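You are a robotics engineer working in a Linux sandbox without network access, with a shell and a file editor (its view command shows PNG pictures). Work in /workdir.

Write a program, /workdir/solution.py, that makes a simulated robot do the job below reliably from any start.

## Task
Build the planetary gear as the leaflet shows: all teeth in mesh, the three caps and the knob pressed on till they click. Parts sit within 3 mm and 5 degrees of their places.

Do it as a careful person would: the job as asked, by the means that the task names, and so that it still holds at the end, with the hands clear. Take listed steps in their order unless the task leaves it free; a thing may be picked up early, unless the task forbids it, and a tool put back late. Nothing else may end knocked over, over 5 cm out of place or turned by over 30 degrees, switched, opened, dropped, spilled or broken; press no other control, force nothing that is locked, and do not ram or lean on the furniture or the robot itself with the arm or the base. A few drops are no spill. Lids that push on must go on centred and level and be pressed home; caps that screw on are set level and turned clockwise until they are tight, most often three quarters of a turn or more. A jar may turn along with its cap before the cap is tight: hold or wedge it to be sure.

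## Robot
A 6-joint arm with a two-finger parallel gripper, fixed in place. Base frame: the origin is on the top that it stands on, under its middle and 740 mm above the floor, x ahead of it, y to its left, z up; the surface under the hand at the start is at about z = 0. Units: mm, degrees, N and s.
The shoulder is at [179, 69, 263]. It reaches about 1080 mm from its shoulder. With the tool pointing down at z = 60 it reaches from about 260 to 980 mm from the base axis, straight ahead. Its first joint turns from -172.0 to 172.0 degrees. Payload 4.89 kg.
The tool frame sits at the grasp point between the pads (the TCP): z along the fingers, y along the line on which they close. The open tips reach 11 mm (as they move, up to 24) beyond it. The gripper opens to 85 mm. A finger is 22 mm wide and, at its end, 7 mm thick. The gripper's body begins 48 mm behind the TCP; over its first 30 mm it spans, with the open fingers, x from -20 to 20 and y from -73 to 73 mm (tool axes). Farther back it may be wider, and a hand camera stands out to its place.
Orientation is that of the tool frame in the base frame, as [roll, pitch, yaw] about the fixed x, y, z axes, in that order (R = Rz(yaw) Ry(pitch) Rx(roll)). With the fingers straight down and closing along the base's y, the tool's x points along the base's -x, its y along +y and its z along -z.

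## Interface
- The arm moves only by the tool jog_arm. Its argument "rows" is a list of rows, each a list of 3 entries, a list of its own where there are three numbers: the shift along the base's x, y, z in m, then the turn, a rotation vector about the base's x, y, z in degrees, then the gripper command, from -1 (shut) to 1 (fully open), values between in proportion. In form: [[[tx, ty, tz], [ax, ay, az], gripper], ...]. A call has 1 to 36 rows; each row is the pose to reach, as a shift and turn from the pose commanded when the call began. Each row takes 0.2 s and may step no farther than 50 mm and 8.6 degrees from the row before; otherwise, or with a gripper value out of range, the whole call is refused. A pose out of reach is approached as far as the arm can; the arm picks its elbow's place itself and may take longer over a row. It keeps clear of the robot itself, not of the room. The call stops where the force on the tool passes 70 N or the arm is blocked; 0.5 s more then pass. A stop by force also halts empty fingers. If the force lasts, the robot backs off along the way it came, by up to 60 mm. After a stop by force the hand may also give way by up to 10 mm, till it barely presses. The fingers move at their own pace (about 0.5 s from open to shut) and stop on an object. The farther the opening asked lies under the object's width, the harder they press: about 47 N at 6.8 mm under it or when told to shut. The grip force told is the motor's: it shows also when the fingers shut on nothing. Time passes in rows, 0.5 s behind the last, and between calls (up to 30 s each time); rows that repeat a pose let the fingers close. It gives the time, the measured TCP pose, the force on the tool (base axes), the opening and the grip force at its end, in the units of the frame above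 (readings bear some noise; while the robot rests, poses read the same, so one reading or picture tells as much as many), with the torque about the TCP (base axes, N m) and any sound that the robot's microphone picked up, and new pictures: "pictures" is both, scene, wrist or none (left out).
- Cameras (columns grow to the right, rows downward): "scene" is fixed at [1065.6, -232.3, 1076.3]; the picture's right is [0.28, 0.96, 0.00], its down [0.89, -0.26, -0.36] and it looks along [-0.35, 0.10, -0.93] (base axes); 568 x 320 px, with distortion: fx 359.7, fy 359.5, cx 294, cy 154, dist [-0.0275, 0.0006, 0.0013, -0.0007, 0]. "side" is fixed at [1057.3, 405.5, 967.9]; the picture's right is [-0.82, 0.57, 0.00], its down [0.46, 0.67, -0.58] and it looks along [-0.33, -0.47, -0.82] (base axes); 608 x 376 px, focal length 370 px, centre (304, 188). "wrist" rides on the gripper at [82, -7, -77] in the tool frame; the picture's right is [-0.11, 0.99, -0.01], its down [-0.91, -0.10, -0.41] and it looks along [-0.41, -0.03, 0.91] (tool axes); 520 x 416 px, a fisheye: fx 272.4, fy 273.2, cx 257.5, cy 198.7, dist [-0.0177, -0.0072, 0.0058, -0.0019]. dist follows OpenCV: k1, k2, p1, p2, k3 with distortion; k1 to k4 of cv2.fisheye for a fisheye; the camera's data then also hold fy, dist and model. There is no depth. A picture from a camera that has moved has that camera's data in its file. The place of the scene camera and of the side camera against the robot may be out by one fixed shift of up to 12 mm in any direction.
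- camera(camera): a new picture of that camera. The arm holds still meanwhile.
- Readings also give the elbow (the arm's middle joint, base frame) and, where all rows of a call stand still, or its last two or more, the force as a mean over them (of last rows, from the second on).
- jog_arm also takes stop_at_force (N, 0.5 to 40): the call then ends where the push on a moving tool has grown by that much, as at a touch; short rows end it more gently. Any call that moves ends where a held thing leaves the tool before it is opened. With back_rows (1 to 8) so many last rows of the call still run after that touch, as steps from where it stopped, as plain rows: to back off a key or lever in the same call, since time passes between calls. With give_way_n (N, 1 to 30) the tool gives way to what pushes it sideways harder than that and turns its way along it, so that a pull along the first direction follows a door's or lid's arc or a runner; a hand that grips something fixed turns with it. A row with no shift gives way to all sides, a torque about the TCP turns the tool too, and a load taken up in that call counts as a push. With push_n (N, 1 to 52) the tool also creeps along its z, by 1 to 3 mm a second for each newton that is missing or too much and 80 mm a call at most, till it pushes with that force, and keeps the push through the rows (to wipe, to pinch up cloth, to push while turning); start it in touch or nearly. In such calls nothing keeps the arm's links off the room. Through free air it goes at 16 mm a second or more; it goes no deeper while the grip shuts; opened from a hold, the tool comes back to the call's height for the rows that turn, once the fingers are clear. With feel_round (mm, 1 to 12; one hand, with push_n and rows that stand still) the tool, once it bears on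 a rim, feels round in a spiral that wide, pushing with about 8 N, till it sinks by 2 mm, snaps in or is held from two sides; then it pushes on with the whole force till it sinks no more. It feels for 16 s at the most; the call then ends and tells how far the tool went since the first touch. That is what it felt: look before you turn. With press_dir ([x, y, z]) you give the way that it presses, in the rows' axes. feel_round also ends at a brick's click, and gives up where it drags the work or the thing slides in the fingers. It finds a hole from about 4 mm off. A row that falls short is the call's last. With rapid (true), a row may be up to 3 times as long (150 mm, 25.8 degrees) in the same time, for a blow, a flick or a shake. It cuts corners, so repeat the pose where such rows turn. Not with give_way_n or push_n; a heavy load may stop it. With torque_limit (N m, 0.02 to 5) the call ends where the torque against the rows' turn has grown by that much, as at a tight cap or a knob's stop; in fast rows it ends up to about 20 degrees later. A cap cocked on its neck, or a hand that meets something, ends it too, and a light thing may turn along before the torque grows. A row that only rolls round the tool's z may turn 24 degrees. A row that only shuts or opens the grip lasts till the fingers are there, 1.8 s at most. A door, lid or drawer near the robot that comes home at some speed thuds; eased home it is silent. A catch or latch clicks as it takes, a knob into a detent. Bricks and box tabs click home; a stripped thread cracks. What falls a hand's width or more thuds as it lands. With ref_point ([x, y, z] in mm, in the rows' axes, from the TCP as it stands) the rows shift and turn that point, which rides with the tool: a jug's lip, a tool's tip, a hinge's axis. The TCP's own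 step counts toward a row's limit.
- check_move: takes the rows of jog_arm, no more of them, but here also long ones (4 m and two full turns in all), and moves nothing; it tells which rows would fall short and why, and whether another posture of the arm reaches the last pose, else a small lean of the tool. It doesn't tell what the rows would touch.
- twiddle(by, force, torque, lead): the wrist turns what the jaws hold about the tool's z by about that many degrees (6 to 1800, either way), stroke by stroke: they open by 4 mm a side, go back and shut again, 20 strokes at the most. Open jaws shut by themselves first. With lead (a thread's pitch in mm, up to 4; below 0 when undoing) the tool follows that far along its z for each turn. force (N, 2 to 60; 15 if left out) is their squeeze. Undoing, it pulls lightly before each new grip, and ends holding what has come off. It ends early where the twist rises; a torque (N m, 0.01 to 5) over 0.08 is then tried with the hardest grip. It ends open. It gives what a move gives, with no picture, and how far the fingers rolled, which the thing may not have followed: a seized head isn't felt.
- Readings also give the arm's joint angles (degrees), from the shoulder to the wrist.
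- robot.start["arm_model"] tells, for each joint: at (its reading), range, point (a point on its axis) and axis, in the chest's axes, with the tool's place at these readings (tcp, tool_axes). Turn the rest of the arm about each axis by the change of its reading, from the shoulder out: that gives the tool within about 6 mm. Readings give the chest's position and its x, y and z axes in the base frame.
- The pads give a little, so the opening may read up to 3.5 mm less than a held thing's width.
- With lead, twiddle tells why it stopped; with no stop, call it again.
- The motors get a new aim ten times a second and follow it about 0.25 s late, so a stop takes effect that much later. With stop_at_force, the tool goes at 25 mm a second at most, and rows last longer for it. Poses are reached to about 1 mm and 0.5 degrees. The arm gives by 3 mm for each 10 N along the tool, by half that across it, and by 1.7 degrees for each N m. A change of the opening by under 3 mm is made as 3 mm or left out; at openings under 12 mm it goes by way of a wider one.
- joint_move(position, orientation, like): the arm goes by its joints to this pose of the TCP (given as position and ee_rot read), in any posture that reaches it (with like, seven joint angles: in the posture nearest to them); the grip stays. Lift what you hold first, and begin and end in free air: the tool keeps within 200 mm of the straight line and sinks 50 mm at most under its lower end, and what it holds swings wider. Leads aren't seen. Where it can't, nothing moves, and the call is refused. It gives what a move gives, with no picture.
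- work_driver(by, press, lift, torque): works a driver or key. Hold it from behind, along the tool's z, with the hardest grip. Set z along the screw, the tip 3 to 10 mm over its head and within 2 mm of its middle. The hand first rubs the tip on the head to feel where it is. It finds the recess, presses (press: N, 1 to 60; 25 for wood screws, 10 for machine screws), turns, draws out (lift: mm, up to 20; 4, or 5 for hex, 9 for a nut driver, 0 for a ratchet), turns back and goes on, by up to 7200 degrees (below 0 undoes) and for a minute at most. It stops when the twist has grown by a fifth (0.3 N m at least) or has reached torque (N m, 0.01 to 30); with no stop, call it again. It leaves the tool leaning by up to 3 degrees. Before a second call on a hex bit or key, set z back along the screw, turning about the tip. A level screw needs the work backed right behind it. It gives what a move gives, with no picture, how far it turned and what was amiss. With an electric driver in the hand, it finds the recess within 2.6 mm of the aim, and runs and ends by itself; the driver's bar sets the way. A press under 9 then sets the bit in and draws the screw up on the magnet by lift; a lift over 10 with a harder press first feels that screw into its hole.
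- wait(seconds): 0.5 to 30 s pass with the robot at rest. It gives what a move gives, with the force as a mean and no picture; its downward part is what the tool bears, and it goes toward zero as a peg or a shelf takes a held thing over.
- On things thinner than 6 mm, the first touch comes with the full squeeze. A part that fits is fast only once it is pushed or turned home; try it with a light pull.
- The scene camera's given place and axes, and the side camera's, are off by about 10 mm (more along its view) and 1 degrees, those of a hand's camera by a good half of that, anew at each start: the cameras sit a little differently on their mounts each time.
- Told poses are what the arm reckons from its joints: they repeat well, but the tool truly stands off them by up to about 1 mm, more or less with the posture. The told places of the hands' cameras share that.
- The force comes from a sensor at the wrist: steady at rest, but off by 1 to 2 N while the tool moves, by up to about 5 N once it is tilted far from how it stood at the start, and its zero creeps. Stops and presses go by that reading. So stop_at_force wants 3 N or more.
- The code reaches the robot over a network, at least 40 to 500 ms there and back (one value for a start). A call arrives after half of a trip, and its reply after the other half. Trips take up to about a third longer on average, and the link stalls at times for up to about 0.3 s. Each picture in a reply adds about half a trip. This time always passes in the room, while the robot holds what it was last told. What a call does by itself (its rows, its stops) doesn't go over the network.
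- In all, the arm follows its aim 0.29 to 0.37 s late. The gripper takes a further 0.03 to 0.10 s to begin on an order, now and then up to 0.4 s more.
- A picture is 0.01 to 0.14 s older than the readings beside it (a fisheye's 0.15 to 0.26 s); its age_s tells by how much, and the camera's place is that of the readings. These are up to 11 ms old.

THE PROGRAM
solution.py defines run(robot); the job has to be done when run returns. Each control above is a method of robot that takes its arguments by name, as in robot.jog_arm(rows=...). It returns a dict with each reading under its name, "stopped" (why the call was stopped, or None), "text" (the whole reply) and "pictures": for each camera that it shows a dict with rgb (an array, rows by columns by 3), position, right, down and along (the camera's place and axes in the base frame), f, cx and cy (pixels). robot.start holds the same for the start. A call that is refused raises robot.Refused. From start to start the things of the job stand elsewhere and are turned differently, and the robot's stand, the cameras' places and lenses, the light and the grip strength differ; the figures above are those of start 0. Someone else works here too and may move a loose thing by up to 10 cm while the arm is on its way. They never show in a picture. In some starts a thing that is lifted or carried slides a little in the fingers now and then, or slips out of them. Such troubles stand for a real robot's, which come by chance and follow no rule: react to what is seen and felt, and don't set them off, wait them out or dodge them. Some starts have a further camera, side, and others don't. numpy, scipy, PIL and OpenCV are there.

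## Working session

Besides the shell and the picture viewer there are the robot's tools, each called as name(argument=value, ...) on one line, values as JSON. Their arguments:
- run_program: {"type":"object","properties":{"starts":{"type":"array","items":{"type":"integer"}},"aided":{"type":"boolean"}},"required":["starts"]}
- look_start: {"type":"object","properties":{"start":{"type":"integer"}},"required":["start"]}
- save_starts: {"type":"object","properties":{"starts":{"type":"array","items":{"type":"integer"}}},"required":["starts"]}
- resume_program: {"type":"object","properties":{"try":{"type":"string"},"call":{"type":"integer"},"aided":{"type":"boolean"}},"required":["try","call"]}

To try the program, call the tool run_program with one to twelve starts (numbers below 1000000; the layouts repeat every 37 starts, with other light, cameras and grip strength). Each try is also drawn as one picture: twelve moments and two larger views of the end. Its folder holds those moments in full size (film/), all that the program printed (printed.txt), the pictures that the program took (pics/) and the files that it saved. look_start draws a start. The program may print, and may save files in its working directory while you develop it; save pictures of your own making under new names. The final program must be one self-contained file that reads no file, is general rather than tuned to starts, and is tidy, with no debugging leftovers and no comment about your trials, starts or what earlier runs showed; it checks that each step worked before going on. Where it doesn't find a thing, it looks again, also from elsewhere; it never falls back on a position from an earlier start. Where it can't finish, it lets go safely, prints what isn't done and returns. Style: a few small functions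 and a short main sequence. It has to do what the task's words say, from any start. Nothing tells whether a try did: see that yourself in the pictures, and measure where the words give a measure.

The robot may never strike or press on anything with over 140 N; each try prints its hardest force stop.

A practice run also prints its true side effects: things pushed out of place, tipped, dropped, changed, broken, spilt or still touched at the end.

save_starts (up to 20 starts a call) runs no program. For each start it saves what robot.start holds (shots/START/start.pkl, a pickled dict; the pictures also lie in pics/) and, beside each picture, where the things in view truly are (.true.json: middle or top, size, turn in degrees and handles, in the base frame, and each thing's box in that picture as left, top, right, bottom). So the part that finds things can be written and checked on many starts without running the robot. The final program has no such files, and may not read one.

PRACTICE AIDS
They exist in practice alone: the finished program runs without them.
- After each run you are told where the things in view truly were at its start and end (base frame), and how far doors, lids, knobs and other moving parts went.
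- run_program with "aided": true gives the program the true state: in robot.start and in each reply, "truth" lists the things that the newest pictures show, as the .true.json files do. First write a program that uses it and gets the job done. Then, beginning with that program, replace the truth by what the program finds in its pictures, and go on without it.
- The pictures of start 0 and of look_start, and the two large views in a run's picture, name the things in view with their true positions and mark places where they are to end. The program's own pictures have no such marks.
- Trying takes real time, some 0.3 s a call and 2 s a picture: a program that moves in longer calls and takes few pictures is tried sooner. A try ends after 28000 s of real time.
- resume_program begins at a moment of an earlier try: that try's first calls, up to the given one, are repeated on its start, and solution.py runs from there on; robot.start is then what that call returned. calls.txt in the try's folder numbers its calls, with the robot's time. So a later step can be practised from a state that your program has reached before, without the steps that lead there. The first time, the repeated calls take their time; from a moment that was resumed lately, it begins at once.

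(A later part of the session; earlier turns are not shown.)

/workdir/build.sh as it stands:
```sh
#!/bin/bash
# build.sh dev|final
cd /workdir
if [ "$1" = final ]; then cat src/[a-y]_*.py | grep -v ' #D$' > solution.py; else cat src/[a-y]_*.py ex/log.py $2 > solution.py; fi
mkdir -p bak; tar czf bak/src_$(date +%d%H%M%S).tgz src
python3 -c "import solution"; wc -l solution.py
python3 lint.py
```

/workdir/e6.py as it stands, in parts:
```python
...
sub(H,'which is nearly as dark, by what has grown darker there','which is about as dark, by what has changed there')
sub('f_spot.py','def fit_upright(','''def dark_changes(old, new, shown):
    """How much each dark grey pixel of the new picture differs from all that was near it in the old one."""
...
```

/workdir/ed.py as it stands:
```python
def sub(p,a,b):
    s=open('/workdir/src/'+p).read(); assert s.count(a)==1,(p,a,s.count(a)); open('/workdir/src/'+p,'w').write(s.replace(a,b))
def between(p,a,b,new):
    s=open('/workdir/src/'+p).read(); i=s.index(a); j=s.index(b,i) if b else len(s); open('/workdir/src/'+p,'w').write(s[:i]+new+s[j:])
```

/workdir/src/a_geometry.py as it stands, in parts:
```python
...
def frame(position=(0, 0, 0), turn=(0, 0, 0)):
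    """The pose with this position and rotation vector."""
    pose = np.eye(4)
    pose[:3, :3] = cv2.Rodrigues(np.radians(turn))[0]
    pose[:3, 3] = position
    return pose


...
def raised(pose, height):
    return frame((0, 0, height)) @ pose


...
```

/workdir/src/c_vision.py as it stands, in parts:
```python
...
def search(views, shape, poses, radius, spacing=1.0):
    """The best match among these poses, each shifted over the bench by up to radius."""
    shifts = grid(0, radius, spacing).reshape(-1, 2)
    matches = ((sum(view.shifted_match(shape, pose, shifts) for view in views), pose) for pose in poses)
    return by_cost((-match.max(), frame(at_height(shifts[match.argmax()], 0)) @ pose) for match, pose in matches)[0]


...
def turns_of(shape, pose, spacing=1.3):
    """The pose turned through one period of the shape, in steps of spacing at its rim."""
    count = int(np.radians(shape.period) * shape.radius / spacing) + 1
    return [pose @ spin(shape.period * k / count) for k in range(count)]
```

```bash
cd /workdir && cat src/f_*.py src/g_*.py
```

```text
# Hue and its spread for the coloured parts.
HUES = {"ring": (217, 30), "planet": (47, 14), "knob": (26, 13), "sun": (0, 18)}
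# From above, a part fills the band between the first two radii and leaves the other one free.
FOOTPRINTS = {"ring": (66, 76, 84, 96), "planet": (8, 19, 33, 42), "knob": (0, 19, 30, 40),
              "sun": (0, 14, 30, 40), "carrier": (9, 15, 40, 60), "cap": (0, 6, 17, 24)}
Sighting = namedtuple("Sighting", "kind pose match")
LIKELY = 1.05   # the match from which a sighting is taken for a real part


def likeness(rgb, shown, cell):
    """For each kind of part, how much each pixel looks like it against the grey bench."""
    grey = rgb[shown & (rgb.min(2) > 0.68 * rgb.max(2))]
    bench = np.percentile(grey, 65, axis=0) if len(grey) else np.full(3, 160)
    hue, saturation, light = cv2.split(cv2.cvtColor(np.float32((rgb + 6) / (bench + 6)), cv2.COLOR_RGB2HSV))
    vivid = np.clip((saturation - 0.17) / 0.15, 0, 1) * np.clip(light * 10 - 2, 0, 1)
    ambient = cv2.medianBlur(np.uint8(np.clip(light * 150, 1, 255)), int(77 / cell) | 1) / 150
    maps = {kind: vivid * np.exp(-(wrapped(hue - mean) / spread) ** 2) for kind, (mean, spread) in HUES.items()}
    maps["cap"] = (1 - vivid) * np.clip((0.85 - light / ambient) / 0.2, 0, 1)
    maps["carrier"] = (1 - vivid) * np.clip((light / np.maximum(ambient, 0.85) - 1.01) / 0.05, 0, 1)
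    return maps


def band_mean(image, shown, inner, outer):
    distance = norm(grid(0, np.ceil(outer), 1), axis=-1)
    band = np.float32((distance >= inner) & (distance <= outer))
    total, count = (cv2.filter2D(np.float32(layer), -1, band) for layer in (image * shown, shown))
    return total / np.maximum(count, 0.8 * band.sum())


def blots(view, bench_z, scale):
    """Kind, place and strength of each patch that has a part's colour and about its size."""
    cell = 2.5
    ground = grid(view.pose[:2, 3], min(1.5 * view.pose[2, 3], 500), cell)
    rgb, shown = view.colours(at_height(ground, bench_z + 12))
    for kind, image in likeness(rgb, shown, cell).items():
        radii = np.array(FOOTPRINTS[kind]) * scale / cell
        score = band_mean(image, shown, *radii[:2]) - 1.2 * band_mean(image, shown, *radii[2:])
        score = cv2.GaussianBlur(score, (0, 0), 1)
        for at in peaks(score - 0.4, int(radii[2]) * 2 + 1):
            yield kind, ground[at], score[at]


def dark_changes(old, new, shown):
    """How much each dark grey pixel of the new picture differs from all that was near it in the old one."""
    before, after, near = np.log(old.max(2) + 20), np.log(new.max(2) + 20), np.ones((5, 5))
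    after -= np.median((after - before)[shown])
    dark = (after < np.percentile(after[shown], 30) + 0.35) & (np.ptp(new, axis=2) < 35)
    return dark * np.clip(np.maximum(cv2.erode(before, near) - after, after - cv2.dilate(before, near)), 0, 0.3)


def fit_upright(view, shape, pose, radius):
    """Finds a part that stands near the pose; gives its pose and how well the edges agree."""
    pixel = norm(view.pose[:3, 3] - pose[:3, 3]) / view.lens["f"]
    pose = search([view], shape, turns_of(shape, pose, 2 * pixel), radius, 1.5 * pixel)
    pose = refine([view], shape, pose, (5, 5, 0, 0, 0, 5))
    return pose, view.agreement(shape, pose)


def silhouette_cost(view, kind, shape, foot):
    """A cost of poses near the foot that is the lower, the better the shape covers just the part's colour."""
    cell = shape.radius ** 0.5 / 3
    rgb, shown = view.colours(at_height(grid(foot[:2], 70 * cell, cell), foot[2]))
    gain = np.float32((0.4 - likeness(rgb, shown, cell)[kind]) * shown * cell ** 2 / shape.radius ** 2)
    circle = at_height(polar(0.87 if kind in TEETH else 1, np.arange(0, 360, 30)), 0)
    lumps = np.array([apply(turn, np.vstack([end + radius * circle for end in ends]))
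                      for turn, *ends, radius in shape.lumps])
    eye = view.pose[:3, 3] - foot

    def cost(pose):
        rays, cover = apply(pose, lumps) - foot - eye, np.zeros(gain.shape, np.uint8)
        for lump in 70 + (eye[:2] - rays[..., :2] * eye[2] / np.minimum(rays[..., 2:], -9)) / cell:
            cv2.fillConvexPoly(cover, cv2.convexHull(np.int32(lump * 16)), 1, shift=4)
        return gain[cover > 0].sum()
    return cost


def outlined_poses(views, kind, shape, foot):
    """Poses above the foot, any way up, in which the shape covers the part's colour; the best first."""
    costs, middle = [silhouette_cost(view, kind, shape, foot) for view in views], frame((0, 0, -shape.height / 2))

    def settled(start):
        least, step = descend(lambda trial: sum(cost(nudged(start, trial) @ middle) for cost in costs),
                              np.zeros(6), (10, 10, 15, 20, 20, 20))
        return least, nudged(start, step) @ middle
    poses = by_cost(settled(frame(foot + (0, 0, 20), (0, 0, way)) @ frame(turn=(0, tilt, 0)))
                    for way, tilt in product(range(0, 360, 30), (5, 50, 90, 130, 175)))
    return [pose for k, pose in enumerate(poses) if all(tilt_of(inv(pose) @ other) > 6 for other in poses[:k])]


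def level_poses(views, shape, rough):
    """The best upright pose and the best upside-down one near a rough pose."""
    middle = apply(rough, (0, 0, shape.height / 2))
    poses = [frame(middle, (flip, 0, 0)) @ frame((0, 0, -shape.height / 2)) for flip in (0, 180)]
    return [search(views, shape, [raised(turned, z) for turned in turns_of(shape, pose)[:8] for z in range(-15, 10, 3)], 9)
            for pose in poses]


def rolled_poses(views, shape, point, floors):
    """Poses of a small round part that stands or lies on one of the floors, in line with the point; the best first."""
    eye, upright = views[0].pose[:3, 3], frame((0, 0, -shape.height / 2))
    middles = eye + np.outer(floors + shape.radius - eye[2], point - eye) / (point - eye)[2]
    rests = [upright], [spin(way) @ frame(turn=(0, 90, 0)) @ upright for way in range(0, 180, 18)]
    poses = (search(views, shape, [frame(middle + (x, y, 0)) @ way for way in ways], 6, 1.2)
             for middle, x, y, ways in product(middles, (-5, 5), (-5, 5), rests))
    return by_cost((-agreement(views, shape, pose), pose) for pose in poses)


def sharpened(views, shape, pose):
    """A rough pose moved onto the pictures' edges."""
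    pose = search(views, shape, [raised(turned, z) for turned in turns_of(shape, pose)[:8] for z in (-2, 0, 2)], 3)
    return refine(views, shape, pose, (4, 4, 4, 9, 9, 9), (4, 3, 2, 2))


def likeliest(views, shape, poses, can_rest):
    """Of the poses near these rough ones, the one that explains the most edges the best."""
    def evidence(pose):
        total = sum(view.agreement(shape, pose) * len(view.outline(shape, pose)[0]) ** 0.5 for view in views)
        return total if can_rest(pose) else total / 5

    middle = frame((0, 0, shape.height / 2))
    jolts = [np.zeros(6), *np.diag((0, 0, 5, 12, 12, 0))[2:5], *np.diag((0, 0, -5, -12, -12, 0))[2:5]]
    for _ in range(3):
        best = max((sharpened(views, shape, pose) for pose in poses), key=evidence)
        poses = [nudged(best @ middle, jolt) @ inv(middle) for jolt in jolts]
    return best


# ---------------------------------------------------------------- moving the arm

OPEN = 85.0
STIFFNESS = 2.7   # N for each mm by which the arm is held up
Option = namedtuple("Option", "cost tool gap")


class Arm:
    """Moves the tool through poses and keeps the latest readings."""

    def __init__(self, robot):
        self.robot, self.room, self.mount_error = robot, Room(), np.eye(4)
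        self.held, self.load = np.eye(4), np.zeros((0, 4))   # a held part's pose and balls in the tool frame
        self.opening, self.clicked, self.misses = OPEN, False, []
        self.read(robot.start)
        self.aim = self.pose

    def read(self, reply):
        self.reply, self.gap, self.stopped = reply, reply["finger_gap"], reply["stopped"]
        self.force = np.array(reply.get("mean force", reply["force"]))
        self.clicked |= any(sound in str(reply.get("heard")) for sound in ("snap", "click"))
        self.pose = frame(reply["position"], Rotation.from_euler("xyz", reply["ee_rot"], True).as_rotvec(True))

    def rows(self, poses):
        rows, last = [], np.zeros(3)
        for pose in poses:
            shift, turn = np.split(step_between(self.aim, pose), 2)
            last = min((turn, turn - 360 * unit(turn)), key=lambda way: norm(way - last))
            rows.append([(shift / 1000).tolist(), last.tolist(), float(2 * self.opening / OPEN - 1)])
        return rows

    def follow(self, poses, **options):
        """Runs through the poses; tells whether nothing stopped the arm."""
        size = 36 if options else 20
        for first in range(0, len(poses), size):
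            part = poses[first:first + size]
            self.read(self.robot.jog_arm(rows=self.rows(part), **options))
            lag = step_between(part[-1], self.pose)
            self.aim = self.pose if self.stopped or norm(lag) > 2 else nudged(part[-1], lag / 2)
            if self.stopped:
                return False
        return True

    def line(self, goal, stride=25, **options):
        step = step_between(self.aim, goal)
        count = int(max(norm(step[:3]) / stride, norm(step[3:]) / 7)) + 1
        return self.follow([nudged(self.aim, step * k / count) for k in range(1, count + 1)], **options)

    def settle(self, goal):
        """Goes to a pose close by, as exactly as the joints' friction allows."""
        for _ in range(4):
            self.line(goal)
            if norm(step_between(self.pose, goal)[:2]) < 0.25:
                break

    def rise(self, height):
        return self.line(from_posture(lifted(self.aim, self.aim[2, 3] + height)), 15)

    def grip(self, opening):
        self.opening = min(opening, OPEN)
        self.follow([self.aim] * 3)

    def holding(self):
        return self.gap > self.opening + 3 and self.reply["grip_force"] > 5

    def push(self, depth):
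        """Lowers the aim by so much more; the arm's give turns that into force."""
        self.follow([raised(self.aim, -depth)])

    def relax(self):
        """Takes back the aim until the tool hardly presses."""
        if self.force[2] > 6:
            self.push(-self.force[2] / STIFFNESS)
        self.aim = self.pose

    def hand(self):
        return np.vstack([hand_balls(self.gap), self.load])

    def can_reach(self, goal, hover):
        path = self.room.route(self.pose, raised(goal, hover), self.hand())
        if path is None: log("  no route", to_posture(goal)) #D
        return path and "would fall short" not in self.robot.check_move(rows=self.rows([*path[::-4][::-1], goal]))

    def easiest(self, options, hover, failure):
        """The best option that the arm can come down to from so far above."""
        barred, roll = list(self.misses), to_posture(self.pose)[5]

        def effort(cost, tool, gap):
            return cost + self.room.awkwardness(tool, hand_balls(gap)) + abs(to_posture(tool)[5] - roll) / 40

        for option in by_cost((effort(*option), option) for option in options):
            if len(barred) < 40 and all(norm(step_between(option.tool, other)) > 12 for other in barred):
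                if self.can_reach(option.tool, hover):
                    if hover: log("  chosen", round(option.cost), round(effort(*option)), round(option.gap), to_posture(option.tool), len(barred)) #D
                    return option
                barred.append(option.tool)
        raise Trouble(failure)

    def travel(self, goal):
        """Goes to a pose round or over whatever is in between."""
        path = self.room.route(self.aim, goal, self.hand())
        if path is None or not self.follow(path) or norm(step_between(self.pose, goal)) > 6:
            lost = len(self.load) and not self.holding()
            raise Trouble("the part slipped out of the fingers" if lost else "the arm found no clear way")

    def view(self):
        self.follow([self.aim] * 3, pictures="wrist")
        return View(self.reply["pictures"]["wrist"], self.pose, self.gap, self.mount_error)

    def view_from(self, tool):
        self.travel(tool)
        self.opening = OPEN
        return self.view()

    def room_views(self):
        return [View(self.robot.camera(camera=name)["pictures"][name])
                for name in self.robot.start["pictures"] if name != "wrist"]

    def look_at(self, point, depth, ahead, way=None, slant=0):
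        """Takes a picture with the point so far beyond the TCP and so far to the camera's side of it.

        As far as the room allows, the camera looks along the way given and the hand leans by the slant.
        """
        options = []
        for yaw, lean, extra in product(range(0, 360, 15), (0, -10, 10, -20, 20, -32, 32), (0, 70)):
            tool = frame(point, (0, 0, yaw)) @ frame(turn=(0, lean, 0)) @ DOWN @ frame((-ahead, 0, -depth - extra))
            off = 0 if way is None else abs(wrapped(yaw - way))
            options.append(Option(off / 5 + abs(lean - slant) / 2 + extra / 6, tool, OPEN))
        return self.view_from(self.easiest(options, 0, "the camera cannot get to a place that it has to see").tool)
```

```bash
cd /workdir && cat src/h_*.py
```

```text
# ---------------------------------------------------------------- what is where on the bench

# The edge agreement from which a part counts as recognised in a close view.
SURE = {"ring": 0.25, "planet": 0.25, "sun": 0.23, "carrier": 0.4, "cap": 0.5, "knob": 0.33}


class Bench:
    """The plate, the kit's shapes, the parts that lie about and those that are fitted."""

    def __init__(self, arm):
        self.arm, self.loose, self.fitted, self.level = arm, [], {}, -5
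        self.mishaps = set()   # the kinds of which a part may have fallen
        self.without_caps, self.cap_places = None, []   # a view of the gears, and where caps came or went since
        arm.rise(360 - arm.pose[2, 3])
        views = self.find_plate()
        leaflet = match_leaflet(views, leaflet_guesses(self.plate), self.level)
        self.fence_leaflet(leaflet, margin=18)
        self.measure_plate(views[-1])
        self.fence_plate()
        close = arm.look_at(apply(self.leaflet, (65, 0, 110)), 290, -10, yaw_of(self.leaflet))
        self.fence_leaflet(match_leaflet([close], [leaflet], self.level), margin=5)
        self.note(views[-1])
        for side in (-330, 330):
            self.scan(self.beside_plate(0, side))

    def find_plate(self):
        arm = self.arm
        for way in (0, -60, 60, -30):
            views = arm.room_views() + [arm.view()]
            for guess in plate_guesses(views):
                with suppress(Trouble):
                    view = arm.look_at((*guess, 0), 360, -10)
                    match, self.plate, self.scale = match_plate(view, guess)
                    log("plate guess", guess, match, ps(self.plate)) #D
                    if match > 0.4:
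                        return views + [view]
            arm.look_at((*polar(600, way), 0), 420, -10)
        raise Trouble("the base plate is not in sight")

    def fence_leaflet(self, leaflet, margin):
        x, y, way, width = leaflet
        self.leaflet = frame((x, y, self.level), (0, 0, way))
        log("leaflet", ps(self.leaflet), width, len(SHOTS) - 1) #D
        half, depth = width / 2 + 5 + margin, LEAFLET_DEPTH * width
        self.arm.room.fixtures.update(
            face=block(self.leaflet @ frame(turn=(0, -LEAFLET_SLOPE, 0)), (0, -half, -3 * margin),
                       (LEAFLET_LENGTH * width + margin, half, margin)),
            back=block(self.leaflet, (0.3 * width, -half, 0), (depth + margin, half, 0.5 * width)),
            rail=block(self.leaflet, (depth - 10, -2000, -50), (2000, 2000, 90)))

    def measure_plate(self, first):
        """Views the plate from several sides, which also shows how the camera sits on the hand."""
        arm, facing = self.arm, yaw_of(self.arm.pose) + 180
        arm.room.fixtures["bench"] = floor(85)
        views = [first] + [arm.look_at(self.plate[:3, 3], 150, 20, facing + turn, slant)
                           for turn, slant in ((0, 0), (0, 20), (90, -20), (180, 20), (180, -10))]
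        for _ in range(2):
            self.plate, self.scale, arm.mount_error = calibrate(views, self.plate, self.scale)
        self.shapes, self.level = kit_shapes(self.scale), self.plate[2, 3] - 11.5 * self.scale
        self.plate = max(alike(self.shapes["plate"], self.plate),
                         key=lambda pose: agreement(views, self.shapes["axles"], pose))
        log("plate", ps(self.plate), self.scale, step_between(frame(), arm.mount_error), np.array([v.agreement(self.shapes["plate"], self.plate) for v in views])) #D
        if agreement(views, self.shapes["axles"], self.plate) < 0.2:
            raise Trouble("the base plate could not be measured")

    def fence_plate(self):
        body, lugs = np.multiply([(95, 95, 0), (117, 11.5, -5.5)], self.scale)
        fixtures = self.arm.room.fixtures
        fixtures.update(bench=floor(self.level - 0.5), pin=post(self.plate, 4, 27 * self.scale),
                        plate=block(self.plate, (*-body[:2], -20), body),
                        lugs=block(self.plate, (*-lugs[:2], -20), lugs))
        fixtures.update({angle: post(self.place(angle, 0), 5, 47.5 * self.scale) for angle in AXLE_ANGLES})

    def place(self, axle, height):
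        """The pose at a height on one of the axles, or on the middle pin."""
        spot = (0, 0) if axle is None else polar(AXLE_RADIUS, axle)
        return self.plate @ frame(at_height(spot, height) * self.scale)

    def beside_plate(self, back, side):
        """The spot so far from the plate towards the leaflet and along it."""
        return self.plate[:2, 3] + self.leaflet[:2, :2] @ (back, side)

    def scan(self, spot):
        with suppress(Trouble):
            self.note(self.arm.look_at((*spot, self.level), 300, -10))

    def in_sight(self, view, spot):
        """Whether the view shows this spot of the bench and what is round it."""
        point, eye = at_height(spot, self.level + 12), view.pose[:3, 3]
        screens = [self.arm.room.fixtures[name] for name in ("stand", "column", "face", "back", "rail")]
        return (norm(spot - self.plate[:2, 3]) < 680 and norm(spot - eye[:2]) < 1.15 * eye[2]
                and view.colours(point + at_height(disc(22), 0)[None])[1].all()
                and distances(screens, at_height(np.linspace(point, eye, 40), 0)).min() > 0)

    def is_built_in(self, kind, spot):
        """Whether a blot is explained by the plate or by a part that is fitted."""
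        x, y = np.abs(apply(inv(self.plate), (*spot, 0))[:2]) / self.scale
        return (kind == "cap" and max(x, y) < 97 or kind == "carrier" and np.hypot(x, y - 106) < 16
                or any(step.kind == kind and norm(pose[:2, 3] - spot) < 20 for step, pose in self.fitted.items()))

    def note(self, view):
        """Brings the list of loose parts up to date with what the view shows."""
        fresh = []
        for kind, spot, strength in blots(view, self.level, self.scale):
            if not self.is_built_in(kind, spot) and self.in_sight(view, spot):
                pose, match = fit_upright(view, self.shapes[kind], frame((*spot, self.level)), 14)
                pose = pose if match > 0.6 * SURE[kind] else frame((*spot, self.level))
                fresh.append(Sighting(kind, pose, strength + min(match / SURE[kind], 1) / 2))
        unseen = [part for part in self.loose if not self.in_sight(view, part.pose[:2, 3])]
        self.loose = []
        for part in sorted(fresh, key=lambda part: 0.2 * (part.kind == "cap") - part.match) + unseen:
            if all(norm(part.pose[:2, 3] - other.pose[:2, 3]) > max(14, 0.5 * self.shapes[other.kind].radius + 8)
                   for other in self.loose):
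                self.loose.append(part)
        self.fence_loose()
        log("  loose", view.n, " ".join(f"{p.kind}({p.pose[0,3]:.0f},{p.pose[1,3]:.0f}){p.match:.1f}" for p in self.loose if p.match > 0.9)) #D

    def posts(self, kind, pose):
        """The part as obstacles."""
        return [block(pose @ turn, *sizes) for turn, *sizes in self.shapes[kind].lumps]

    def fence_loose(self, without=None):
        self.loose = [part for part in self.loose if part is not without]
        self.arm.room.loose = [each for part in self.loose if part.match > LIKELY
                               for each in self.posts(part.kind, part.pose)]

    def record(self, step, pose, view):
        self.fitted[step] = pose
        self.arm.room.fixtures.update({(step, k): each for k, each in enumerate(self.posts(step.kind, pose))})
        self.cap_places.append(pose)
        if step.kind == "carrier":
            self.without_caps, self.cap_places = view, []

    def can_rest(self, kind, pose):
        """Whether a part in this pose would touch something without being sunk in anything."""
        rims, fixtures = self.shapes[kind].some_rims, list(self.arm.room.fixtures.values())
        outer, inner = (distances(fixtures, moved_balls(pose, at_height(points, 0))).min()
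                        for points in (rims, rims + 4.5 * unit(rims.mean(0) - rims)))
        return outer < 5 and inner > -2

    def examine(self, part):
        """Looks closely at a sighting; gives the part's pose and the views that show it."""
        kind = part.kind
        self.fence_loose(without=part)
        view = self.arm.look_at(part.pose[:3, 3], *((125, 40) if kind == "ring" else (105, 70)))
        self.note(view)
        near = [(norm(seen.pose[:2, 3] - part.pose[:2, 3]), seen) for seen in self.loose if seen.kind == kind]
        for seen in by_cost(pair for pair in near if pair[0] < 35):
            plain = view.agreement(self.shapes[kind], seen.pose) > SURE[kind] + 0.1 * (kind == "cap")
            log("  examine", view.n, ps(seen.pose), round(view.agreement(self.shapes[kind], seen.pose), 2)) #D
            pose, views = seen.pose, [view]
            if kind in self.mishaps or not plain:
                pose, views = self.look_round(kind, apply(pose, (0, 0, 12)), view, 0.5 * SURE[kind])
            self.fence_loose(without=seen)
            self.cap_places.append(pose)
            return self.right_way_up(kind, pose, view), views
        raise Trouble(f"there is no {kind} here")

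    def look_round(self, kind, point, first, least):
        """Finds a part that the first view shows at the point, any way up, by views from all sides."""
        shape, facing, can_rest = self.shapes[kind], yaw_of(self.arm.pose) + 180, partial(self.can_rest, kind)
        views = [first] + [self.arm.look_at(point, 80 + shape.radius, 10, facing + turn, -10) for turn in (0, 120, 240)]
        if kind == "cap":
            poses = rolled_poses(views, shape, point, self.level + np.multiply((0, 11.5, 25, 48), self.scale))
        else:
            poses = outlined_poses(views, kind, shape, at_height(point[:2], self.level))
        poses = sorted(poses, key=can_rest, reverse=True)[:10]
        pose = likeliest(views, shape, poses + level_poses(views, shape, poses[0]), can_rest)
        log("  any way", views[-1].n, ps(pose), round(agreement(views, shape, pose), 2), truth(self.arm, kind, pose)); REC.append(("any", kind, [v.n for v in views], (point[:2], point[2]), pose, list(self.arm.room.fixtures.values()))) #D
        if agreement(views, shape, pose) < least or not can_rest(pose):
            raise Trouble(f"there is no {kind} here")
        return pose, views

    def right_way_up(self, kind, pose, above):
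        """Settles which end is the top where the outline cannot tell; a cap has a hole under it."""
        flipped = pose @ frame((0, 0, self.shapes[kind].height), (180, 0, 0))
        if kind in ("ring", "carrier", "cap") and tilt_of(pose) > 90:
            pose, flipped = flipped, pose
        if kind != "cap":
            return pose
        ends = [(above, flipped)]
        if tilt_of(pose) < 12:
            pose = frame((*(pose + flipped)[:2, 3] / 2, pose[2, 3]))
        elif tilt_of(pose) > 45:
            ends = [(self.arm.look_at(end[:3, 3], 60, 0, bearing(end[:, 2]), -32), end) for end in (flipped, pose)]
        plain = [view.light(end, 1) / view.light(end, 5.5) for view, end in ends] + [0.7]
        log("  ends", [v.n for v, _ in ends], np.array(plain)); REC.append(("ends", [(v.n, e) for v, e in ends])) #D
        return pose if plain[0] > plain[1] else flipped

    def cap_among_gears(self):
        """Finds a cap on the plate, which is about as dark, by what has changed there."""
        view = self.arm.view_from(self.without_caps.tool)
        eye, ground = view.pose[:3, 3], apply(self.plate, at_height(grid(0, 95 * self.scale, 1), 12))
        (old, was_shown), (new, shown) = self.without_caps.colours(ground), view.colours(ground)
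        for pose, up in product(self.cap_places, (2, 8, 14)):
            shown &= norm(np.cross(unit(ground - eye), apply(pose, (0, 0, up)) - eye), axis=-1) > 10
        change = band_mean(dark_changes(old, new, shown), shown & was_shown, 0, 8)
        spot = ground.reshape(-1, 3)[change.argmax()]
        log("  change", self.without_caps.n, view.n, spot, change.max(), truth(self.arm, "cap", frame(spot))) #D
        if change.max() < 0.06:
            raise Trouble("nothing has fallen on the plate")
        pose, views = self.look_round("cap", spot, view, 0.16)
        return self.right_way_up("cap", pose, self.arm.look_at(pose[:3, 3], 105, 70)), views

    def find(self, kind):
        """The pose of a loose part of this kind and close views of it; searches the bench if need be."""
        if kind == "cap" and kind in self.mishaps and len(self.arm.misses) < 3:
            with suppress(Trouble):
                return self.cap_among_gears()
        places = [(0, 0), (0, -330), (0, 330), *product((-130, 90), (-450, -170, 170, 450))]
        empty = []
        while places:
            least = LIKELY - 0.08 * max(9 - len(places), 0)
            parts = by_cost((norm(part.pose[:2, 3] - self.plate[:2, 3]) - 2000 * min(part.match, 1.1), part)
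                            for part in self.loose if part.kind == kind and part.match > least
                            and all(norm(part.pose[:2, 3] - spot) > 20 for spot in empty))
            if parts and len(empty) < 15:
                empty.append(parts[0].pose[:2, 3])
                with suppress(Trouble):
                    return self.examine(parts[0])
            else:
                self.scan(self.beside_plate(*places.pop(0)))
        raise Trouble(f"no {kind} is in sight")
```

```bash
cd /workdir && cat src/i_*.py
```

```text
# ---------------------------------------------------------------- taking and fitting a part

# A step's part sits at a height on an axle or in the middle, and goes on from so far above.
Step = namedtuple("Step", "kind axle height entry")
STEPS = [Step("ring", None, 0, 48), *(Step("planet", axle, 0, 48) for axle in AXLE_ANGLES),
         Step("sun", None, 0, 27), Step("carrier", None, 27, 41),
         *(Step("cap", axle, 37, 11) for axle in AXLE_ANGLES), Step("knob", None, 58, 11)]

PRESSED = ("cap", "knob")

# How wide a part is where it is taken, how far out and up that is, and the hand's ways round.
Grip = namedtuple("Grip", "width out up ways")
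GRIPS = {"ring": Grip(18, 68.8, 11.5, (90, -90)), "planet": Grip(20, 0, 21.5, (0,)),
         "sun": Grip(14, 0, 35, (0, 15)), "carrier": Grip(18, 33, 7.5, (0, 180)),
         "cap": Grip(16, 0, 8.5, (0,)), "knob": Grip(45.5, 0, 15, (0,))}
LEANS = range(-56, 57, 8)
SPARE = 6   # how much wider than a part the fingers open


def is_toppled(kind, pose):
    return tilt_of(pose) > 30 and not GRIPS[kind].out


def pinches(width, asides, heights):
    """Ways to close the fingers along y on something at the origin: leaning, a little aside or higher."""
    for lean, aside, higher in product(LEANS, asides, heights):
        sine = np.sin(np.radians(lean))
        tips = frame((aside - 9 * sine, 0, higher + 11 * abs(sine) - 6), (0, lean, 0)) @ DOWN
        yield Option(4 * abs(aside) + 12 * higher, tips @ frame((0, 0, -tip_reach(width))), width + SPARE)


def usual_grasps(bench, step, pose):
    """Grasps at the part's best place; those that suit its seat as well are the cheapest."""
    shape, (*sizes, ways) = bench.shapes[step.kind], GRIPS[step.kind]
    width, out, up = np.multiply(sizes, bench.scale)
    seats = alike(shape, bench.place(step.axle, step.height))
    for way, (cost, pinch, gap) in product(ways, pinches(width, (0, -6, 6), (0, 4.5))):
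        grasp = frame((out, 0, up), (0, 0, way)) @ pinch
        at_seat = [bench.arm.room.awkwardness(seat @ grasp, hand_balls(gap)) for seat in seats[::len(seats) // 20 + 1]]
        cost += min(250, *at_seat) + tilt_of(grasp @ DOWN) / 2 + 8 * (way == 180)
        yield from (Option(cost, start @ grasp, gap) for start in alike(shape, pose))


def closing_lines(shape):
    """Lines on which a round part can be gripped: cost, width, frame, and the places that the pads meet."""
    end = min(shape.lumps[0][3], shape.lumps[-1][3])
    for turn in (90, -90):
        yield 360, shape.height, frame((0, 0, shape.height / 2), (turn, 0, 0)), at_height(disc(end), 0)
    for (_, low, high, radius), turn in product(shape.lumps, range(0, 360, 15)):
        for middle in np.linspace(low, high, int(high[2] - low[2]) // 9 + 2)[1:-1]:
            yield 300, 2 * radius, frame(middle, (0, 0, turn)), np.linspace(low, high, 9)


def other_grasps(shape, pose):
    """Grasps that get a good bite on a fallen part; those from its top's side are the cheapest."""
    pose = pose @ spin(bearing(pose[2]))
    for base, width, line, touched in closing_lines(shape):
        across, middle = (pose @ line)[:3, 1], (pose @ line)[:3, 3]
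        slope = np.degrees(np.arcsin(np.clip(across[2], -1, 1)))
        level = frame(middle, (0, 0, bearing(across) - 90)) @ frame(turn=(slope, 0, 0))
        for cost, pinch, gap in pinches(width, range(-8, 9, 4), (0, 3, 6)) if abs(slope) < 40 else ():
            held = inv(level @ pinch) @ pose
            x, _, z = apply(held, touched).T
            if np.minimum(11 - abs(x), tip_reach(width) - z).max() > 3:
                yield Option(base + cost + abs(slope) + 1.5 * tilt_of(DOWN @ held), level @ pinch, gap)


def touch(arm, point, moves=()):
    """Sets the shut fingertips down on a point, turned so that these moves can follow."""
    tools = [frame(point + (0, 0, tip_reach(0) + 1), (0, 0, yaw)) @ DOWN for yaw in range(0, 360, 15)]
    options = [Option(sum(arm.room.awkwardness(move @ tool, hand_balls(0)) for move in moves), tool, 0)
               for tool in tools]
    tool = arm.easiest(options, 22, "the fingertips cannot get at the part").tool
    arm.grip(0)
    arm.travel(raised(tool, 22))
    arm.line(raised(tool, -4), 2.6, stop_at_force=5)


def draw_clear(bench, pose):
    """Drags a cap by its top to the middle of the gap between two planets, and turns it across that gap."""
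    arm, shape = bench.arm, bench.shapes["cap"]
    top = at_height(apply(pose, (0, 0, shape.height / 2))[:2], apply(pose, shape.some_rims)[:, 2].max())
    goal = min((bench.plate @ spin(axle + 60) @ frame((45 * bench.scale, 0, 0)) for axle in AXLE_ANGLES),
               key=lambda gap: norm(gap[:3, 3] - top))
    shift, across = (goal[:3, 3] - top) * (1, 1, 0), np.cross(pose[:3, 2], (0, 0, 1))
    rolled, twist = across * (shift @ across), wrapped(yaw_of(goal) - bearing(across), 180) * norm(across)
    moves = [goal @ spin(turn) @ inv(goal) @ frame(shift + rolled) for turn in np.linspace(0, twist, 5)]
    touch(arm, top - rolled / 2, moves)
    log("  draw", shift, rolled, round(twist), arm.force, arm.stopped and 1) #D
    arm.push(1.5)
    start = arm.aim
    if arm.line(moves[0] @ start, 3, stop_at_force=12):
        arm.line(moves[-1] @ start)
    log("  drawn", arm.force, arm.stopped and 1) #D
    arm.rise(40)
    arm.misses.clear()


def plan_grasp(bench, step, pose):
    """The tool's pose in the part's frame for the easiest grasp, and the part's width there."""
    arm, kind = bench.arm, step.kind
    options = [] if is_toppled(kind, pose) else list(usual_grasps(bench, step, pose))
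    if not options or kind in bench.mishaps and not GRIPS[kind].out:
        options += other_grasps(bench.shapes[kind], pose)
    among_gears = kind == "cap" and norm(pose[:2, 3] - bench.plate[:2, 3]) < 63 * bench.scale
    try:
        best = arm.easiest([] if among_gears and arm.misses else options, 30, f"the {kind} was hemmed in")
    except Trouble:
        if among_gears:
            draw_clear(bench, pose)
        raise
    return inv(pose) @ best.tool, best.gap - SPARE


def take(bench, step):
    """Picks up the step's part."""
    arm, kind, shape = bench.arm, step.kind, bench.shapes[step.kind]
    pose, views = bench.find(kind)
    arm.room.loose += bench.posts(kind, pose)
    grasp, width = plan_grasp(bench, step, pose)
    arm.opening = width + 24
    lowest = moved_balls(pose @ grasp, hand_balls(width))[:, 2].min()
    arm.travel(raised(pose @ grasp, apply(pose, shape.some_rims)[:, 2].max() - lowest + 16))
    close = arm.view()
    pose = refine([*views, close], shape, pose, (5, 5, 0.3, 0, 0, 5 * (not is_toppled(kind, pose))))
    log("  part", kind, views[0].n, close.n, ps(pose), round(agreement(views, shape, pose), 2), round(close.agreement(shape, pose), 2), truth(arm, kind, pose)); REC.append(("table", kind, views[0].n, close.n, pose)) #D
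    match = close.agreement(shape, refine([close], shape, pose, (2, 2, 0, 0, 0, 0), (5, 3, 2)))
    log("  still", round(match, 2)) #D
    if match < 0.4 * min(agreement(views, shape, pose), 0.5):
        raise Trouble(f"the {kind} has moved")
    bench.fence_loose()
    close_on(arm, pose @ grasp, width)
    arm.held = inv(arm.pose) @ pose
    arm.held[1, 3] = inv(grasp)[1, 3]
    arm.load = moved_balls(arm.held, at_height(shape.some_rims, 2))
    arm.rise(25 if norm(pose[:2, 3] - bench.plate[:2, 3]) > 50 + shape.radius else 60)
    if is_toppled(kind, pose):
        raise Trouble(f"the {kind} has to be stood upright first")
    check_hold(bench, kind, arm.view())


def close_on(arm, tool, width):
    """Goes down to a grasp and closes the fingers; one that fails is not tried again."""
    arm.opening = width + SPARE
    arm.misses.append(tool)
    arm.line(raised(tool, arm.aim[2, 3] - tool[2, 3]))
    if not arm.line(tool, 5, stop_at_force=8):
        if arm.pose[2, 3] > tool[2, 3] + 4:
            raise Trouble("the fingers met something beside the part")
        arm.push(-1.5)
    arm.grip(width - 9)
    log("  gripped", arm.gap, round(width, 1), arm.reply["grip_force"]) #D
    if not -3.5 < arm.gap - width < 2.5:
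        arm.grip(width + SPARE)
        raise Trouble("the fingers did not get hold of the part")
    arm.misses.pop()


def check_hold(bench, kind, view):
    """Sees how the part sits in the fingers now; a round one finds its seat by feel."""
    arm, shape, pose = bench.arm, bench.shapes[kind], bench.arm.pose @ bench.arm.held
    if not arm.holding():
        raise Trouble("the part slipped out of the fingers")
    if kind in PRESSED:
        return
    droop = 3 * bool(GRIPS[kind].out)
    poses = [pose] if droop else turns_of(shape, pose @ spin(-shape.period / 2), 0.8)
    pose = search([view], shape, [raised(pose, -slide) for pose in poses for slide in (0, 3, 6, 9)], 4, 0.5)
    pose = refine([view], shape, pose, (3, 3, 3, droop, droop, 3), (6, 4, 3, 2, 2))
    log("  hold", view.n, step_between(arm.held, inv(arm.pose) @ pose), round(view.agreement(shape, pose), 2), arm.gap, arm.reply["grip_force"], truth(arm, kind, pose)); REC.append(("held", kind, view.n, arm.held, inv(arm.pose) @ pose)) #D
    if view.agreement(shape, pose) < 0.6 * SURE[kind]:
        raise Trouble(f"the {kind} has shifted in the fingers")
    arm.held = inv(arm.pose) @ pose


def meshing_seat(bench, step, view):
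    """The step's seat, turned so that its teeth fall between those of the gears already there."""
    seat = bench.place(step.axle, step.height)
    mate = {"planet": "ring", "sun": "planet"}.get(step.kind)
    phases = []
    for other, pose in bench.fitted.items():
        if other.kind == mate:
            pose, match = fit_upright(view, bench.shapes[mate], pose, 1)
            line = yaw_of(seat) + (other.axle if step.axle is None else step.axle)
            rolled = yaw_of(pose) - line if mate == "ring" else line + 180 - yaw_of(pose)
            phases.append(polar(match ** 2, (line - yaw_of(seat)) * TEETH[step.kind] + 180 + rolled * TEETH[mate]))
            log("  mate", ps(pose), round(match, 2), round(bearing(phases[-1]))) #D
    return seat @ spin(bearing(sum(phases)) / TEETH[step.kind]) if phases else seat


def carry(bench, step):
    """Brings the part over its seat, turned to fit; gives the seat."""
    arm, shape = bench.arm, bench.shapes[step.kind]
    hover = step.entry * bench.scale + 8
    options = [Option(0, raised(seat @ inv(arm.held), 1.5), arm.gap + 6)
               for seat in alike(shape, bench.place(step.axle, step.height))]
    tool = arm.easiest(options, hover, f"the {step.kind} has to be taken another way for its seat").tool
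    arm.travel(raised(tool, hover - 1.5))
    view = arm.view()
    check_hold(bench, step.kind, view)
    seat = min(alike(shape, meshing_seat(bench, step, view)),
               key=lambda pose: norm(step_between(arm.pose @ arm.held, pose)[3:]))
    log("  plate seen", step_between(bench.plate, refine([view], bench.shapes["plate"], bench.plate, (2, 2, 2, 0, 0, 0)))[:3], to_posture(arm.pose)) #D
    arm.settle(raised(seat @ inv(arm.held), hover - 5))
    return seat


def lower(bench, step, seat):
    """Lets the part down on its seat, feeling for the way in where it catches."""
    arm, shape = bench.arm, bench.shapes[step.kind]

    def left():
        return (arm.pose @ arm.held)[2, 3] - seat[2, 3]

    arm.line(raised(seat @ inv(arm.held), -3), 2.6, stop_at_force=5)
    for attempt in range(4):
        log("  down", attempt, step_between(seat, arm.pose @ arm.held), arm.force, arm.gap, arm.clicked, (arm.stopped or "")[:60]) #D
        if attempt == 2 and left() > 2.5:
            check_hold(bench, step.kind, arm.view())
        if left() < 2.5 or arm.clicked:
            return
        if step.kind in ("planet", "sun") and left() < 16 and attempt % 2 == 0:
            start = raised(arm.pose @ arm.held, -2)
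            turns = shape.period / 2 * np.sin(np.linspace(0, 2 * np.pi, 17)[1:])
            for turn in turns:
                arm.follow([start @ spin(turn) @ inv(arm.held)])
                if (arm.pose @ arm.held)[2, 3] < start[2, 3] + 0.8:
                    break
        else:
            arm.follow([arm.aim] * 2, push_n=12, feel_round=4, press_dir=[0, 0, -1])
            log("  felt", {k: v for k, v in arm.reply.items() if k not in STD}, arm.stopped, arm.force, step_between(seat, arm.pose @ arm.held)) #D
            arm.relax()
        arm.line(raised(arm.aim, -left() - 3), 2.6, stop_at_force=5)
    raise Trouble(f"the {step.kind} does not go down on its seat")


def let_go(arm, height):
    arm.relax()
    arm.grip(arm.gap + 8)
    arm.load = arm.load[:0]
    arm.rise(height)


def press_home(bench, step):
    """Presses on the part with the shut fingertips, harder and harder, until it clicks."""
    arm = bench.arm
    touch(arm, apply(bench.place(step.axle, step.height), (0, 0, bench.shapes[step.kind].height)))
    for _ in range(8):
        log("  press", arm.pose[:3, 3], arm.force, arm.clicked) #D
        if arm.clicked or arm.force[2] > 54:
            break
        arm.push(3)
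    arm.relax()
    arm.rise(25)
    if not arm.clicked:
        raise Trouble(f"the {step.kind} did not click")


def seated_pose(bench, step, view):
    """The pose of the step's part if the view shows it in its place; a cap hides the carrier's white."""
    seat, shape = bench.place(step.axle, step.height), bench.shapes[step.kind]
    pose, match = fit_upright(view, shape, seat, 1)
    log("  seated", view.n, step_between(seat, pose)[:3], round(match, 2), truth(bench.arm, step.kind, seat)); REC.append(("seated", step.kind, view.n, seat, pose)) #D
    there = match > 0.65 * SURE[step.kind]
    if step.kind == "cap":
        white = view.light(bench.place(None, step.height) @ frame((*polar(25 * bench.scale, step.axle), 0)), 3)
        there = max(view.light(seat, 5.5), view.light(raised(seat, shape.height), 5)) < 0.68 * white
        log("  darkness", view.light(seat, 5.5) / white, view.light(raised(seat, shape.height), 5) / white) #D
    if not there or norm(step_between(seat, pose)[:3]) > 2.5:
        raise Trouble(f"the {step.kind} is not on its seat")
    return pose


def resting_grasps(bench):
    """Ways to set the load down on the freest spots beside the plate; the more upright, the cheaper."""
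    arm = bench.arm
    spots = np.array([bench.beside_plate(*place) for place in product((-60, 0, 60), range(-330, 331, 30))])
    room = distances([*arm.room.fixtures.values(), *arm.room.loose][1:], at_height(at_height(spots, 0), 0)).min(0)
    size = norm(arm.load[:, :3] - arm.load[:, :3].mean(0), axis=1).max()
    crowding = np.maximum(size + 55 - room, 0) + np.abs(norm(spots, axis=1) - 620) / 15
    for spot, yaw, lean in product(by_cost(zip(crowding, spots))[:6], range(0, 360, 30), LEANS):
        turn = spin(yaw) @ frame(turn=(0, lean, 0)) @ DOWN
        balls, load = moved_balls(turn, arm.hand()), moved_balls(turn, arm.load)
        foot = (*load[:, :2].mean(0), (balls[:, 2] - balls[:, 3]).min())
        cost = 3 * tilt_of(turn @ arm.held) + 25 * max(load[:, 2].min() - foot[2] - 4, 0)
        yield Option(cost, frame(at_height(spot, bench.level + 2) - foot) @ turn, arm.gap + 8)


def put_aside(bench):
    """Sets down what the hand still holds, as upright as it can, and lets go."""
    arm = bench.arm
    arm.relax()
    if len(arm.load) and arm.holding():
        arm.rise(60)
        with suppress(Trouble):
            arm.travel(raised(arm.easiest(resting_grasps(bench), 20, "there is no free spot").tool, 20))
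        if arm.holding():
            drop = moved_balls(arm.pose, arm.load)[:, 2].min() - bench.level
            arm.line(raised(arm.aim, -drop - 4), 3, stop_at_force=5)
            log("  aside", arm.stopped, arm.force, tilt_of(arm.pose @ arm.held)) #D
    let_go(arm, 70)


def put_on(bench, step):
    """Takes the step's part and sets it on its seat; where that goes wrong, frees the hand."""
    arm = bench.arm
    try:
        take(bench, step)
        lower(bench, step, carry(bench, step))
        let_go(arm, 50)
    except (Trouble, arm.robot.Refused) as trouble:
        print(f"Going on with the {step.kind}: {trouble}.")
        log("TROUBLE", trouble, arm.reply["t"], arm.reply.get("heard")) #D
        put_aside(bench)
        bench.scan(arm.pose[:2, 3])


def fit(bench, step):
    """Does one step of the leaflet and checks it; begins it anew until it has worked."""
    arm = bench.arm
    arm.clicked, arm.misses = False, []
    for _ in range(16):
        log("STEP", step, arm.reply["t"]) #D
        put_on(bench, step)
        view = arm.look_at(bench.place(step.axle, step.height)[:3, 3], 100, 30)
        with suppress(Trouble):
            pose = seated_pose(bench, step, view)
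            if step.kind in PRESSED and not arm.clicked:
                press_home(bench, step)
            return bench.record(step, pose, view)
        bench.mishaps.add(step.kind)
        bench.note(view)
    raise Trouble(f"the {step.kind} could not be fitted")


def run(robot):
    arm, todo = Arm(robot), list(STEPS)
    try:
        bench = Bench(arm)
        KEEP["bench"] = bench #D
        while todo:
            fit(bench, todo[0])
            todo.pop(0)
        print("The planetary gear is built.")
    except (Trouble, robot.Refused) as trouble:
        print(f"Stopped: {trouble}. Not fitted: {', '.join(step.kind for step in todo)}.")
    arm.rise(60)
```

```bash
cd /workdir && cat ex/drop.py ex/dropcap.py ex/log.py summ.py lint.py
```

```text
# practice harness: the fingers are opened somewhere on the way to the seat
import random
PLAN={}
_travel=Arm.travel; _carry=carry; _fit=fit
def carry(bench,step):
    arm=bench.arm
    if not PLAN:
        rnd=random.Random(int(abs(sum(arm.robot.start['position']))*10)+SALT)
        PLAN.update({s:(rnd.random()<CHANCE[s.kind],rnd.uniform(.15,1)) for s in STEPS})
    go,at=PLAN[step]
    if not go: return _carry(bench,step)
    def travel(s,goal):
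        Arm.travel=_travel; PLAN[step]=(False,0)
        path=s.room.route(s.aim,goal,s.hand()); P=np.array([(p@s.held)[:2,3] for p in [s.aim]+path])
        d=np.cumsum(norm(np.diff(P,axis=0),axis=1)); k=min(int(np.searchsorted(d,max(at*d[-1],d[-1]-(1-at)*250))),len(path)-2)
        rows=s.rows(path[:k+1][:34]); rows+=[rows[-1][:2]+[min(1.,rows[-1][2]+.6)]]*2
        s.read(s.robot.jog_arm(rows=rows)); s.aim=s.pose; s.opening=min(OPEN,s.opening+25)
        log("HARNESS drop",step.kind,ps(s.pose@s.held),'from plate',round(norm((s.pose@s.held)[:2,3]-bench.plate[:2,3])))
        raise Trouble("the part slipped out of the fingers")
    Arm.travel=travel
    try: return _carry(bench,step)
    finally: Arm.travel=_travel
SALT=2
CHANCE=dict(ring=.3,planet=.15,sun=.3,carrier=.3,cap=.4,knob=.6)
_take=take; T0={}
def take(bench,step):
    t=bench.arm.reply['t']
    if t-T0.setdefault(step,t)>520: raise RuntimeError('harness: step takes too long')
    return _take(bench,step)


# practice harness: caps are let go over the gears
import random
_carry=carry; DONE=set()
def carry(bench,step):
    arm=bench.arm
    if step.kind!='cap' or step in DONE or step.axle==120: return _carry(bench,step)
    DONE.add(step); rnd=random.Random(int(abs(sum(arm.robot.start['position']))*10)+step.axle+SALT)
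    seat=bench.plate@frame((*polar(rnd.uniform(32,58),60+120*rnd.randrange(3)+rnd.uniform(-25,25)),rnd.uniform(55,75)))
    arm.travel(arm.easiest([Option(0,s@inv(arm.held),arm.gap+25) for s in alike(bench.shapes['cap'],seat)],0,'x').tool)
    arm.grip(arm.gap+15); log("HARNESS drop cap",ps(seat))
    raise Trouble("the part slipped out of the fingers")
SALT=0
_take=take; T0={}
def take(bench,step):
    t=bench.arm.reply['t']
    if t-T0.setdefault(step,t)>620: raise RuntimeError('harness: step takes too long')
    return _take(bench,step)


import pickle,time,traceback
np.set_printoptions(suppress=True,precision=2,linewidth=190)
STD=('stopped','text','t','position','ee_rot','force','torque','finger_gap','grip_force','joint angles','elbow','chest position','chest axes','pictures','truth',"joints allow a turn about the tool's z of")
KN={'ring gear':'ring','planet gear':'planet','sun gear':'sun','planet carrier':'carrier','axle cap':'cap','drive knob':'knob'}
def ps(p): return f"({p[0,3]:.2f},{p[1,3]:.2f},{p[2,3]:.2f}) yaw {yaw_of(p):.1f} tilt {tilt_of(p):.1f}"
SHOTS=[]; REC=[]; KEEP={}; LOG=[]; CALLS=[]
def log(*a): LOG.append(' '.join(str(x) for x in a))
def truth(arm,kind,p):
    T=[t for t in arm.reply.get('truth',[]) if KN.get(t['name'])==kind]
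    if not T: return ''
    t=min(T,key=lambda t:norm(np.array(t['centre'])-p[:3,3])); c=np.array(t['centre'],float)
    if kind=='carrier': c[:2]+=polar(10.1*t['size'][0]/88.1,t['yaw']-90)
    return f"TRUE-EST {c-apply(p,(0,0,t['size'][2]/2))} yaw {t['yaw']} tilt {t['tilt']}"
_view=Arm.view
def _v(s):
    v=_view(s); v.n=len(SHOTS); SHOTS.append(s.reply); return v
Arm.view=_v
_read=Arm.read
def _r(s,L):
    _read(s,L); CALLS.append(f"{KEEP.get('n',0)} t {L['t']} {L['position']} {L['ee_rot']} F {L['force']} gap {L['finger_gap']} {L['grip_force']} {L.get('heard','')} {(L['stopped'] or '')[:70]} {'PIC%d'%len(SHOTS) if L.get('pictures') else ''}")
    if L.get('heard') or (L['stopped'] and 'changed' not in L['stopped']): log('   !',CALLS[-1])
Arm.read=_r
class Counted:
    def __init__(s,r): s.r=r; s.start=r.start; s.Refused=r.Refused
    def __getattr__(s,k):
        def f(**kw):
            KEEP['n']=KEEP.get('n',0)+1; return getattr(s.r,k)(**kw)
        return f
_run=run
def run(robot):
    t=time.process_time()
    try: _run(Counted(robot))
    except Exception: log(traceback.format_exc()); print(traceback.format_exc()[-60:])
    finally:
        log('cpu',time.process_time()-t)
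        open('log.txt','w').write('\n'.join(LOG)+'\n'); open('moves.txt','w').write('\n'.join(CALLS)+'\n'); b=KEEP.get('bench')
        for L in SHOTS: L['pictures']['wrist']['rgb']=None
        pickle.dump(dict(shots=SHOTS,rec=REC,**(dict(plate=b.plate,scale=b.scale,err=b.arm.mount_error,level=b.level,leaflet=b.leaflet,fixtures={k:v for k,v in b.arm.room.fixtures.items() if isinstance(k,str)}) if b else {})),open('rec.pkl','wb'))
import sys,glob,re
for d in sorted(glob.glob(f'runs/{sys.argv[1]}_*'),key=lambda d:int(d.split('start')[1])):
    try: L=open(d+'/log.txt').read().splitlines()
    except: print(d,'no log'); continue
    P=open(d+'/printed.txt').read().strip().splitlines()
    print(d[5:],'|',P[-1][:110] if P else '','| felt',sum('  felt' in l for l in L),L[-1][:8])
    st=''
    for i,l in enumerate(L):
        if l.startswith('STEP'): st=re.search(r"kind='(\w+)', axle=(\w+)",l).group(1,2)
        if l.startswith('TROUBLE') and len(sys.argv)>2: print('     ',*st,l[8:].replace('; the commanded pose is now the measured one','').replace('the arm did not get there ','')[:110])
import ast,sys,builtins,symtable
src=open('solution.py').read(); top=symtable.symtable(src,'s','exec'); G={s.get_name() for s in top.get_symbols() if s.is_assigned() or s.is_imported()}
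def walk(t):
    for s in t.get_symbols():
        if s.is_global() and s.is_referenced() and s.get_name() not in G and not hasattr(builtins,s.get_name()): print('undefined',s.get_name(),'in',t.get_name())
    for c in t.get_children(): walk(c)
walk(top)
import re
tree=ast.parse(src); names=[n.name for n in ast.walk(tree) if isinstance(n,(ast.FunctionDef,ast.ClassDef))]+list(G)
print('unused:',sorted({n for n in names if len(re.findall(r'\b'+n+r'\b',src))<2 and n!='run'}))
```

```bash
cd /workdir && python3 - <<'E'
from ed import *
sub('f_spot.py','''    poses = [frame(middle, (flip, 0, 0)) @ frame((0, 0, -shape.height / 2)) for flip in (0, 180)]
    return [search(views, shape, [raised(turned, z) for turned in turns_of(shape, pose)[:8] for z in range(-15, 10, 3)], 9)
            for pose in poses]
''','''    ways_up = [turns_of(shape, frame(middle, (flip, 0, 0)) @ frame((0, 0, -shape.height / 2)))[:8] for flip in (0, 180)]
    return [search(views, shape, [raised(pose, z) for pose in poses for z in range(-15, 10, 3)], 9)
            for poses in ways_up]
''')
E
sed -i 's/^SALT=2/SALT=5/' ex/drop.py; ./build.sh dev ex/drop.py; cat src/[a-y]_*.py | grep -v ' #D$' | awk 'length>120'
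```

```text
1503 solution.py
unused: ['__getattr__', '_fit']
```

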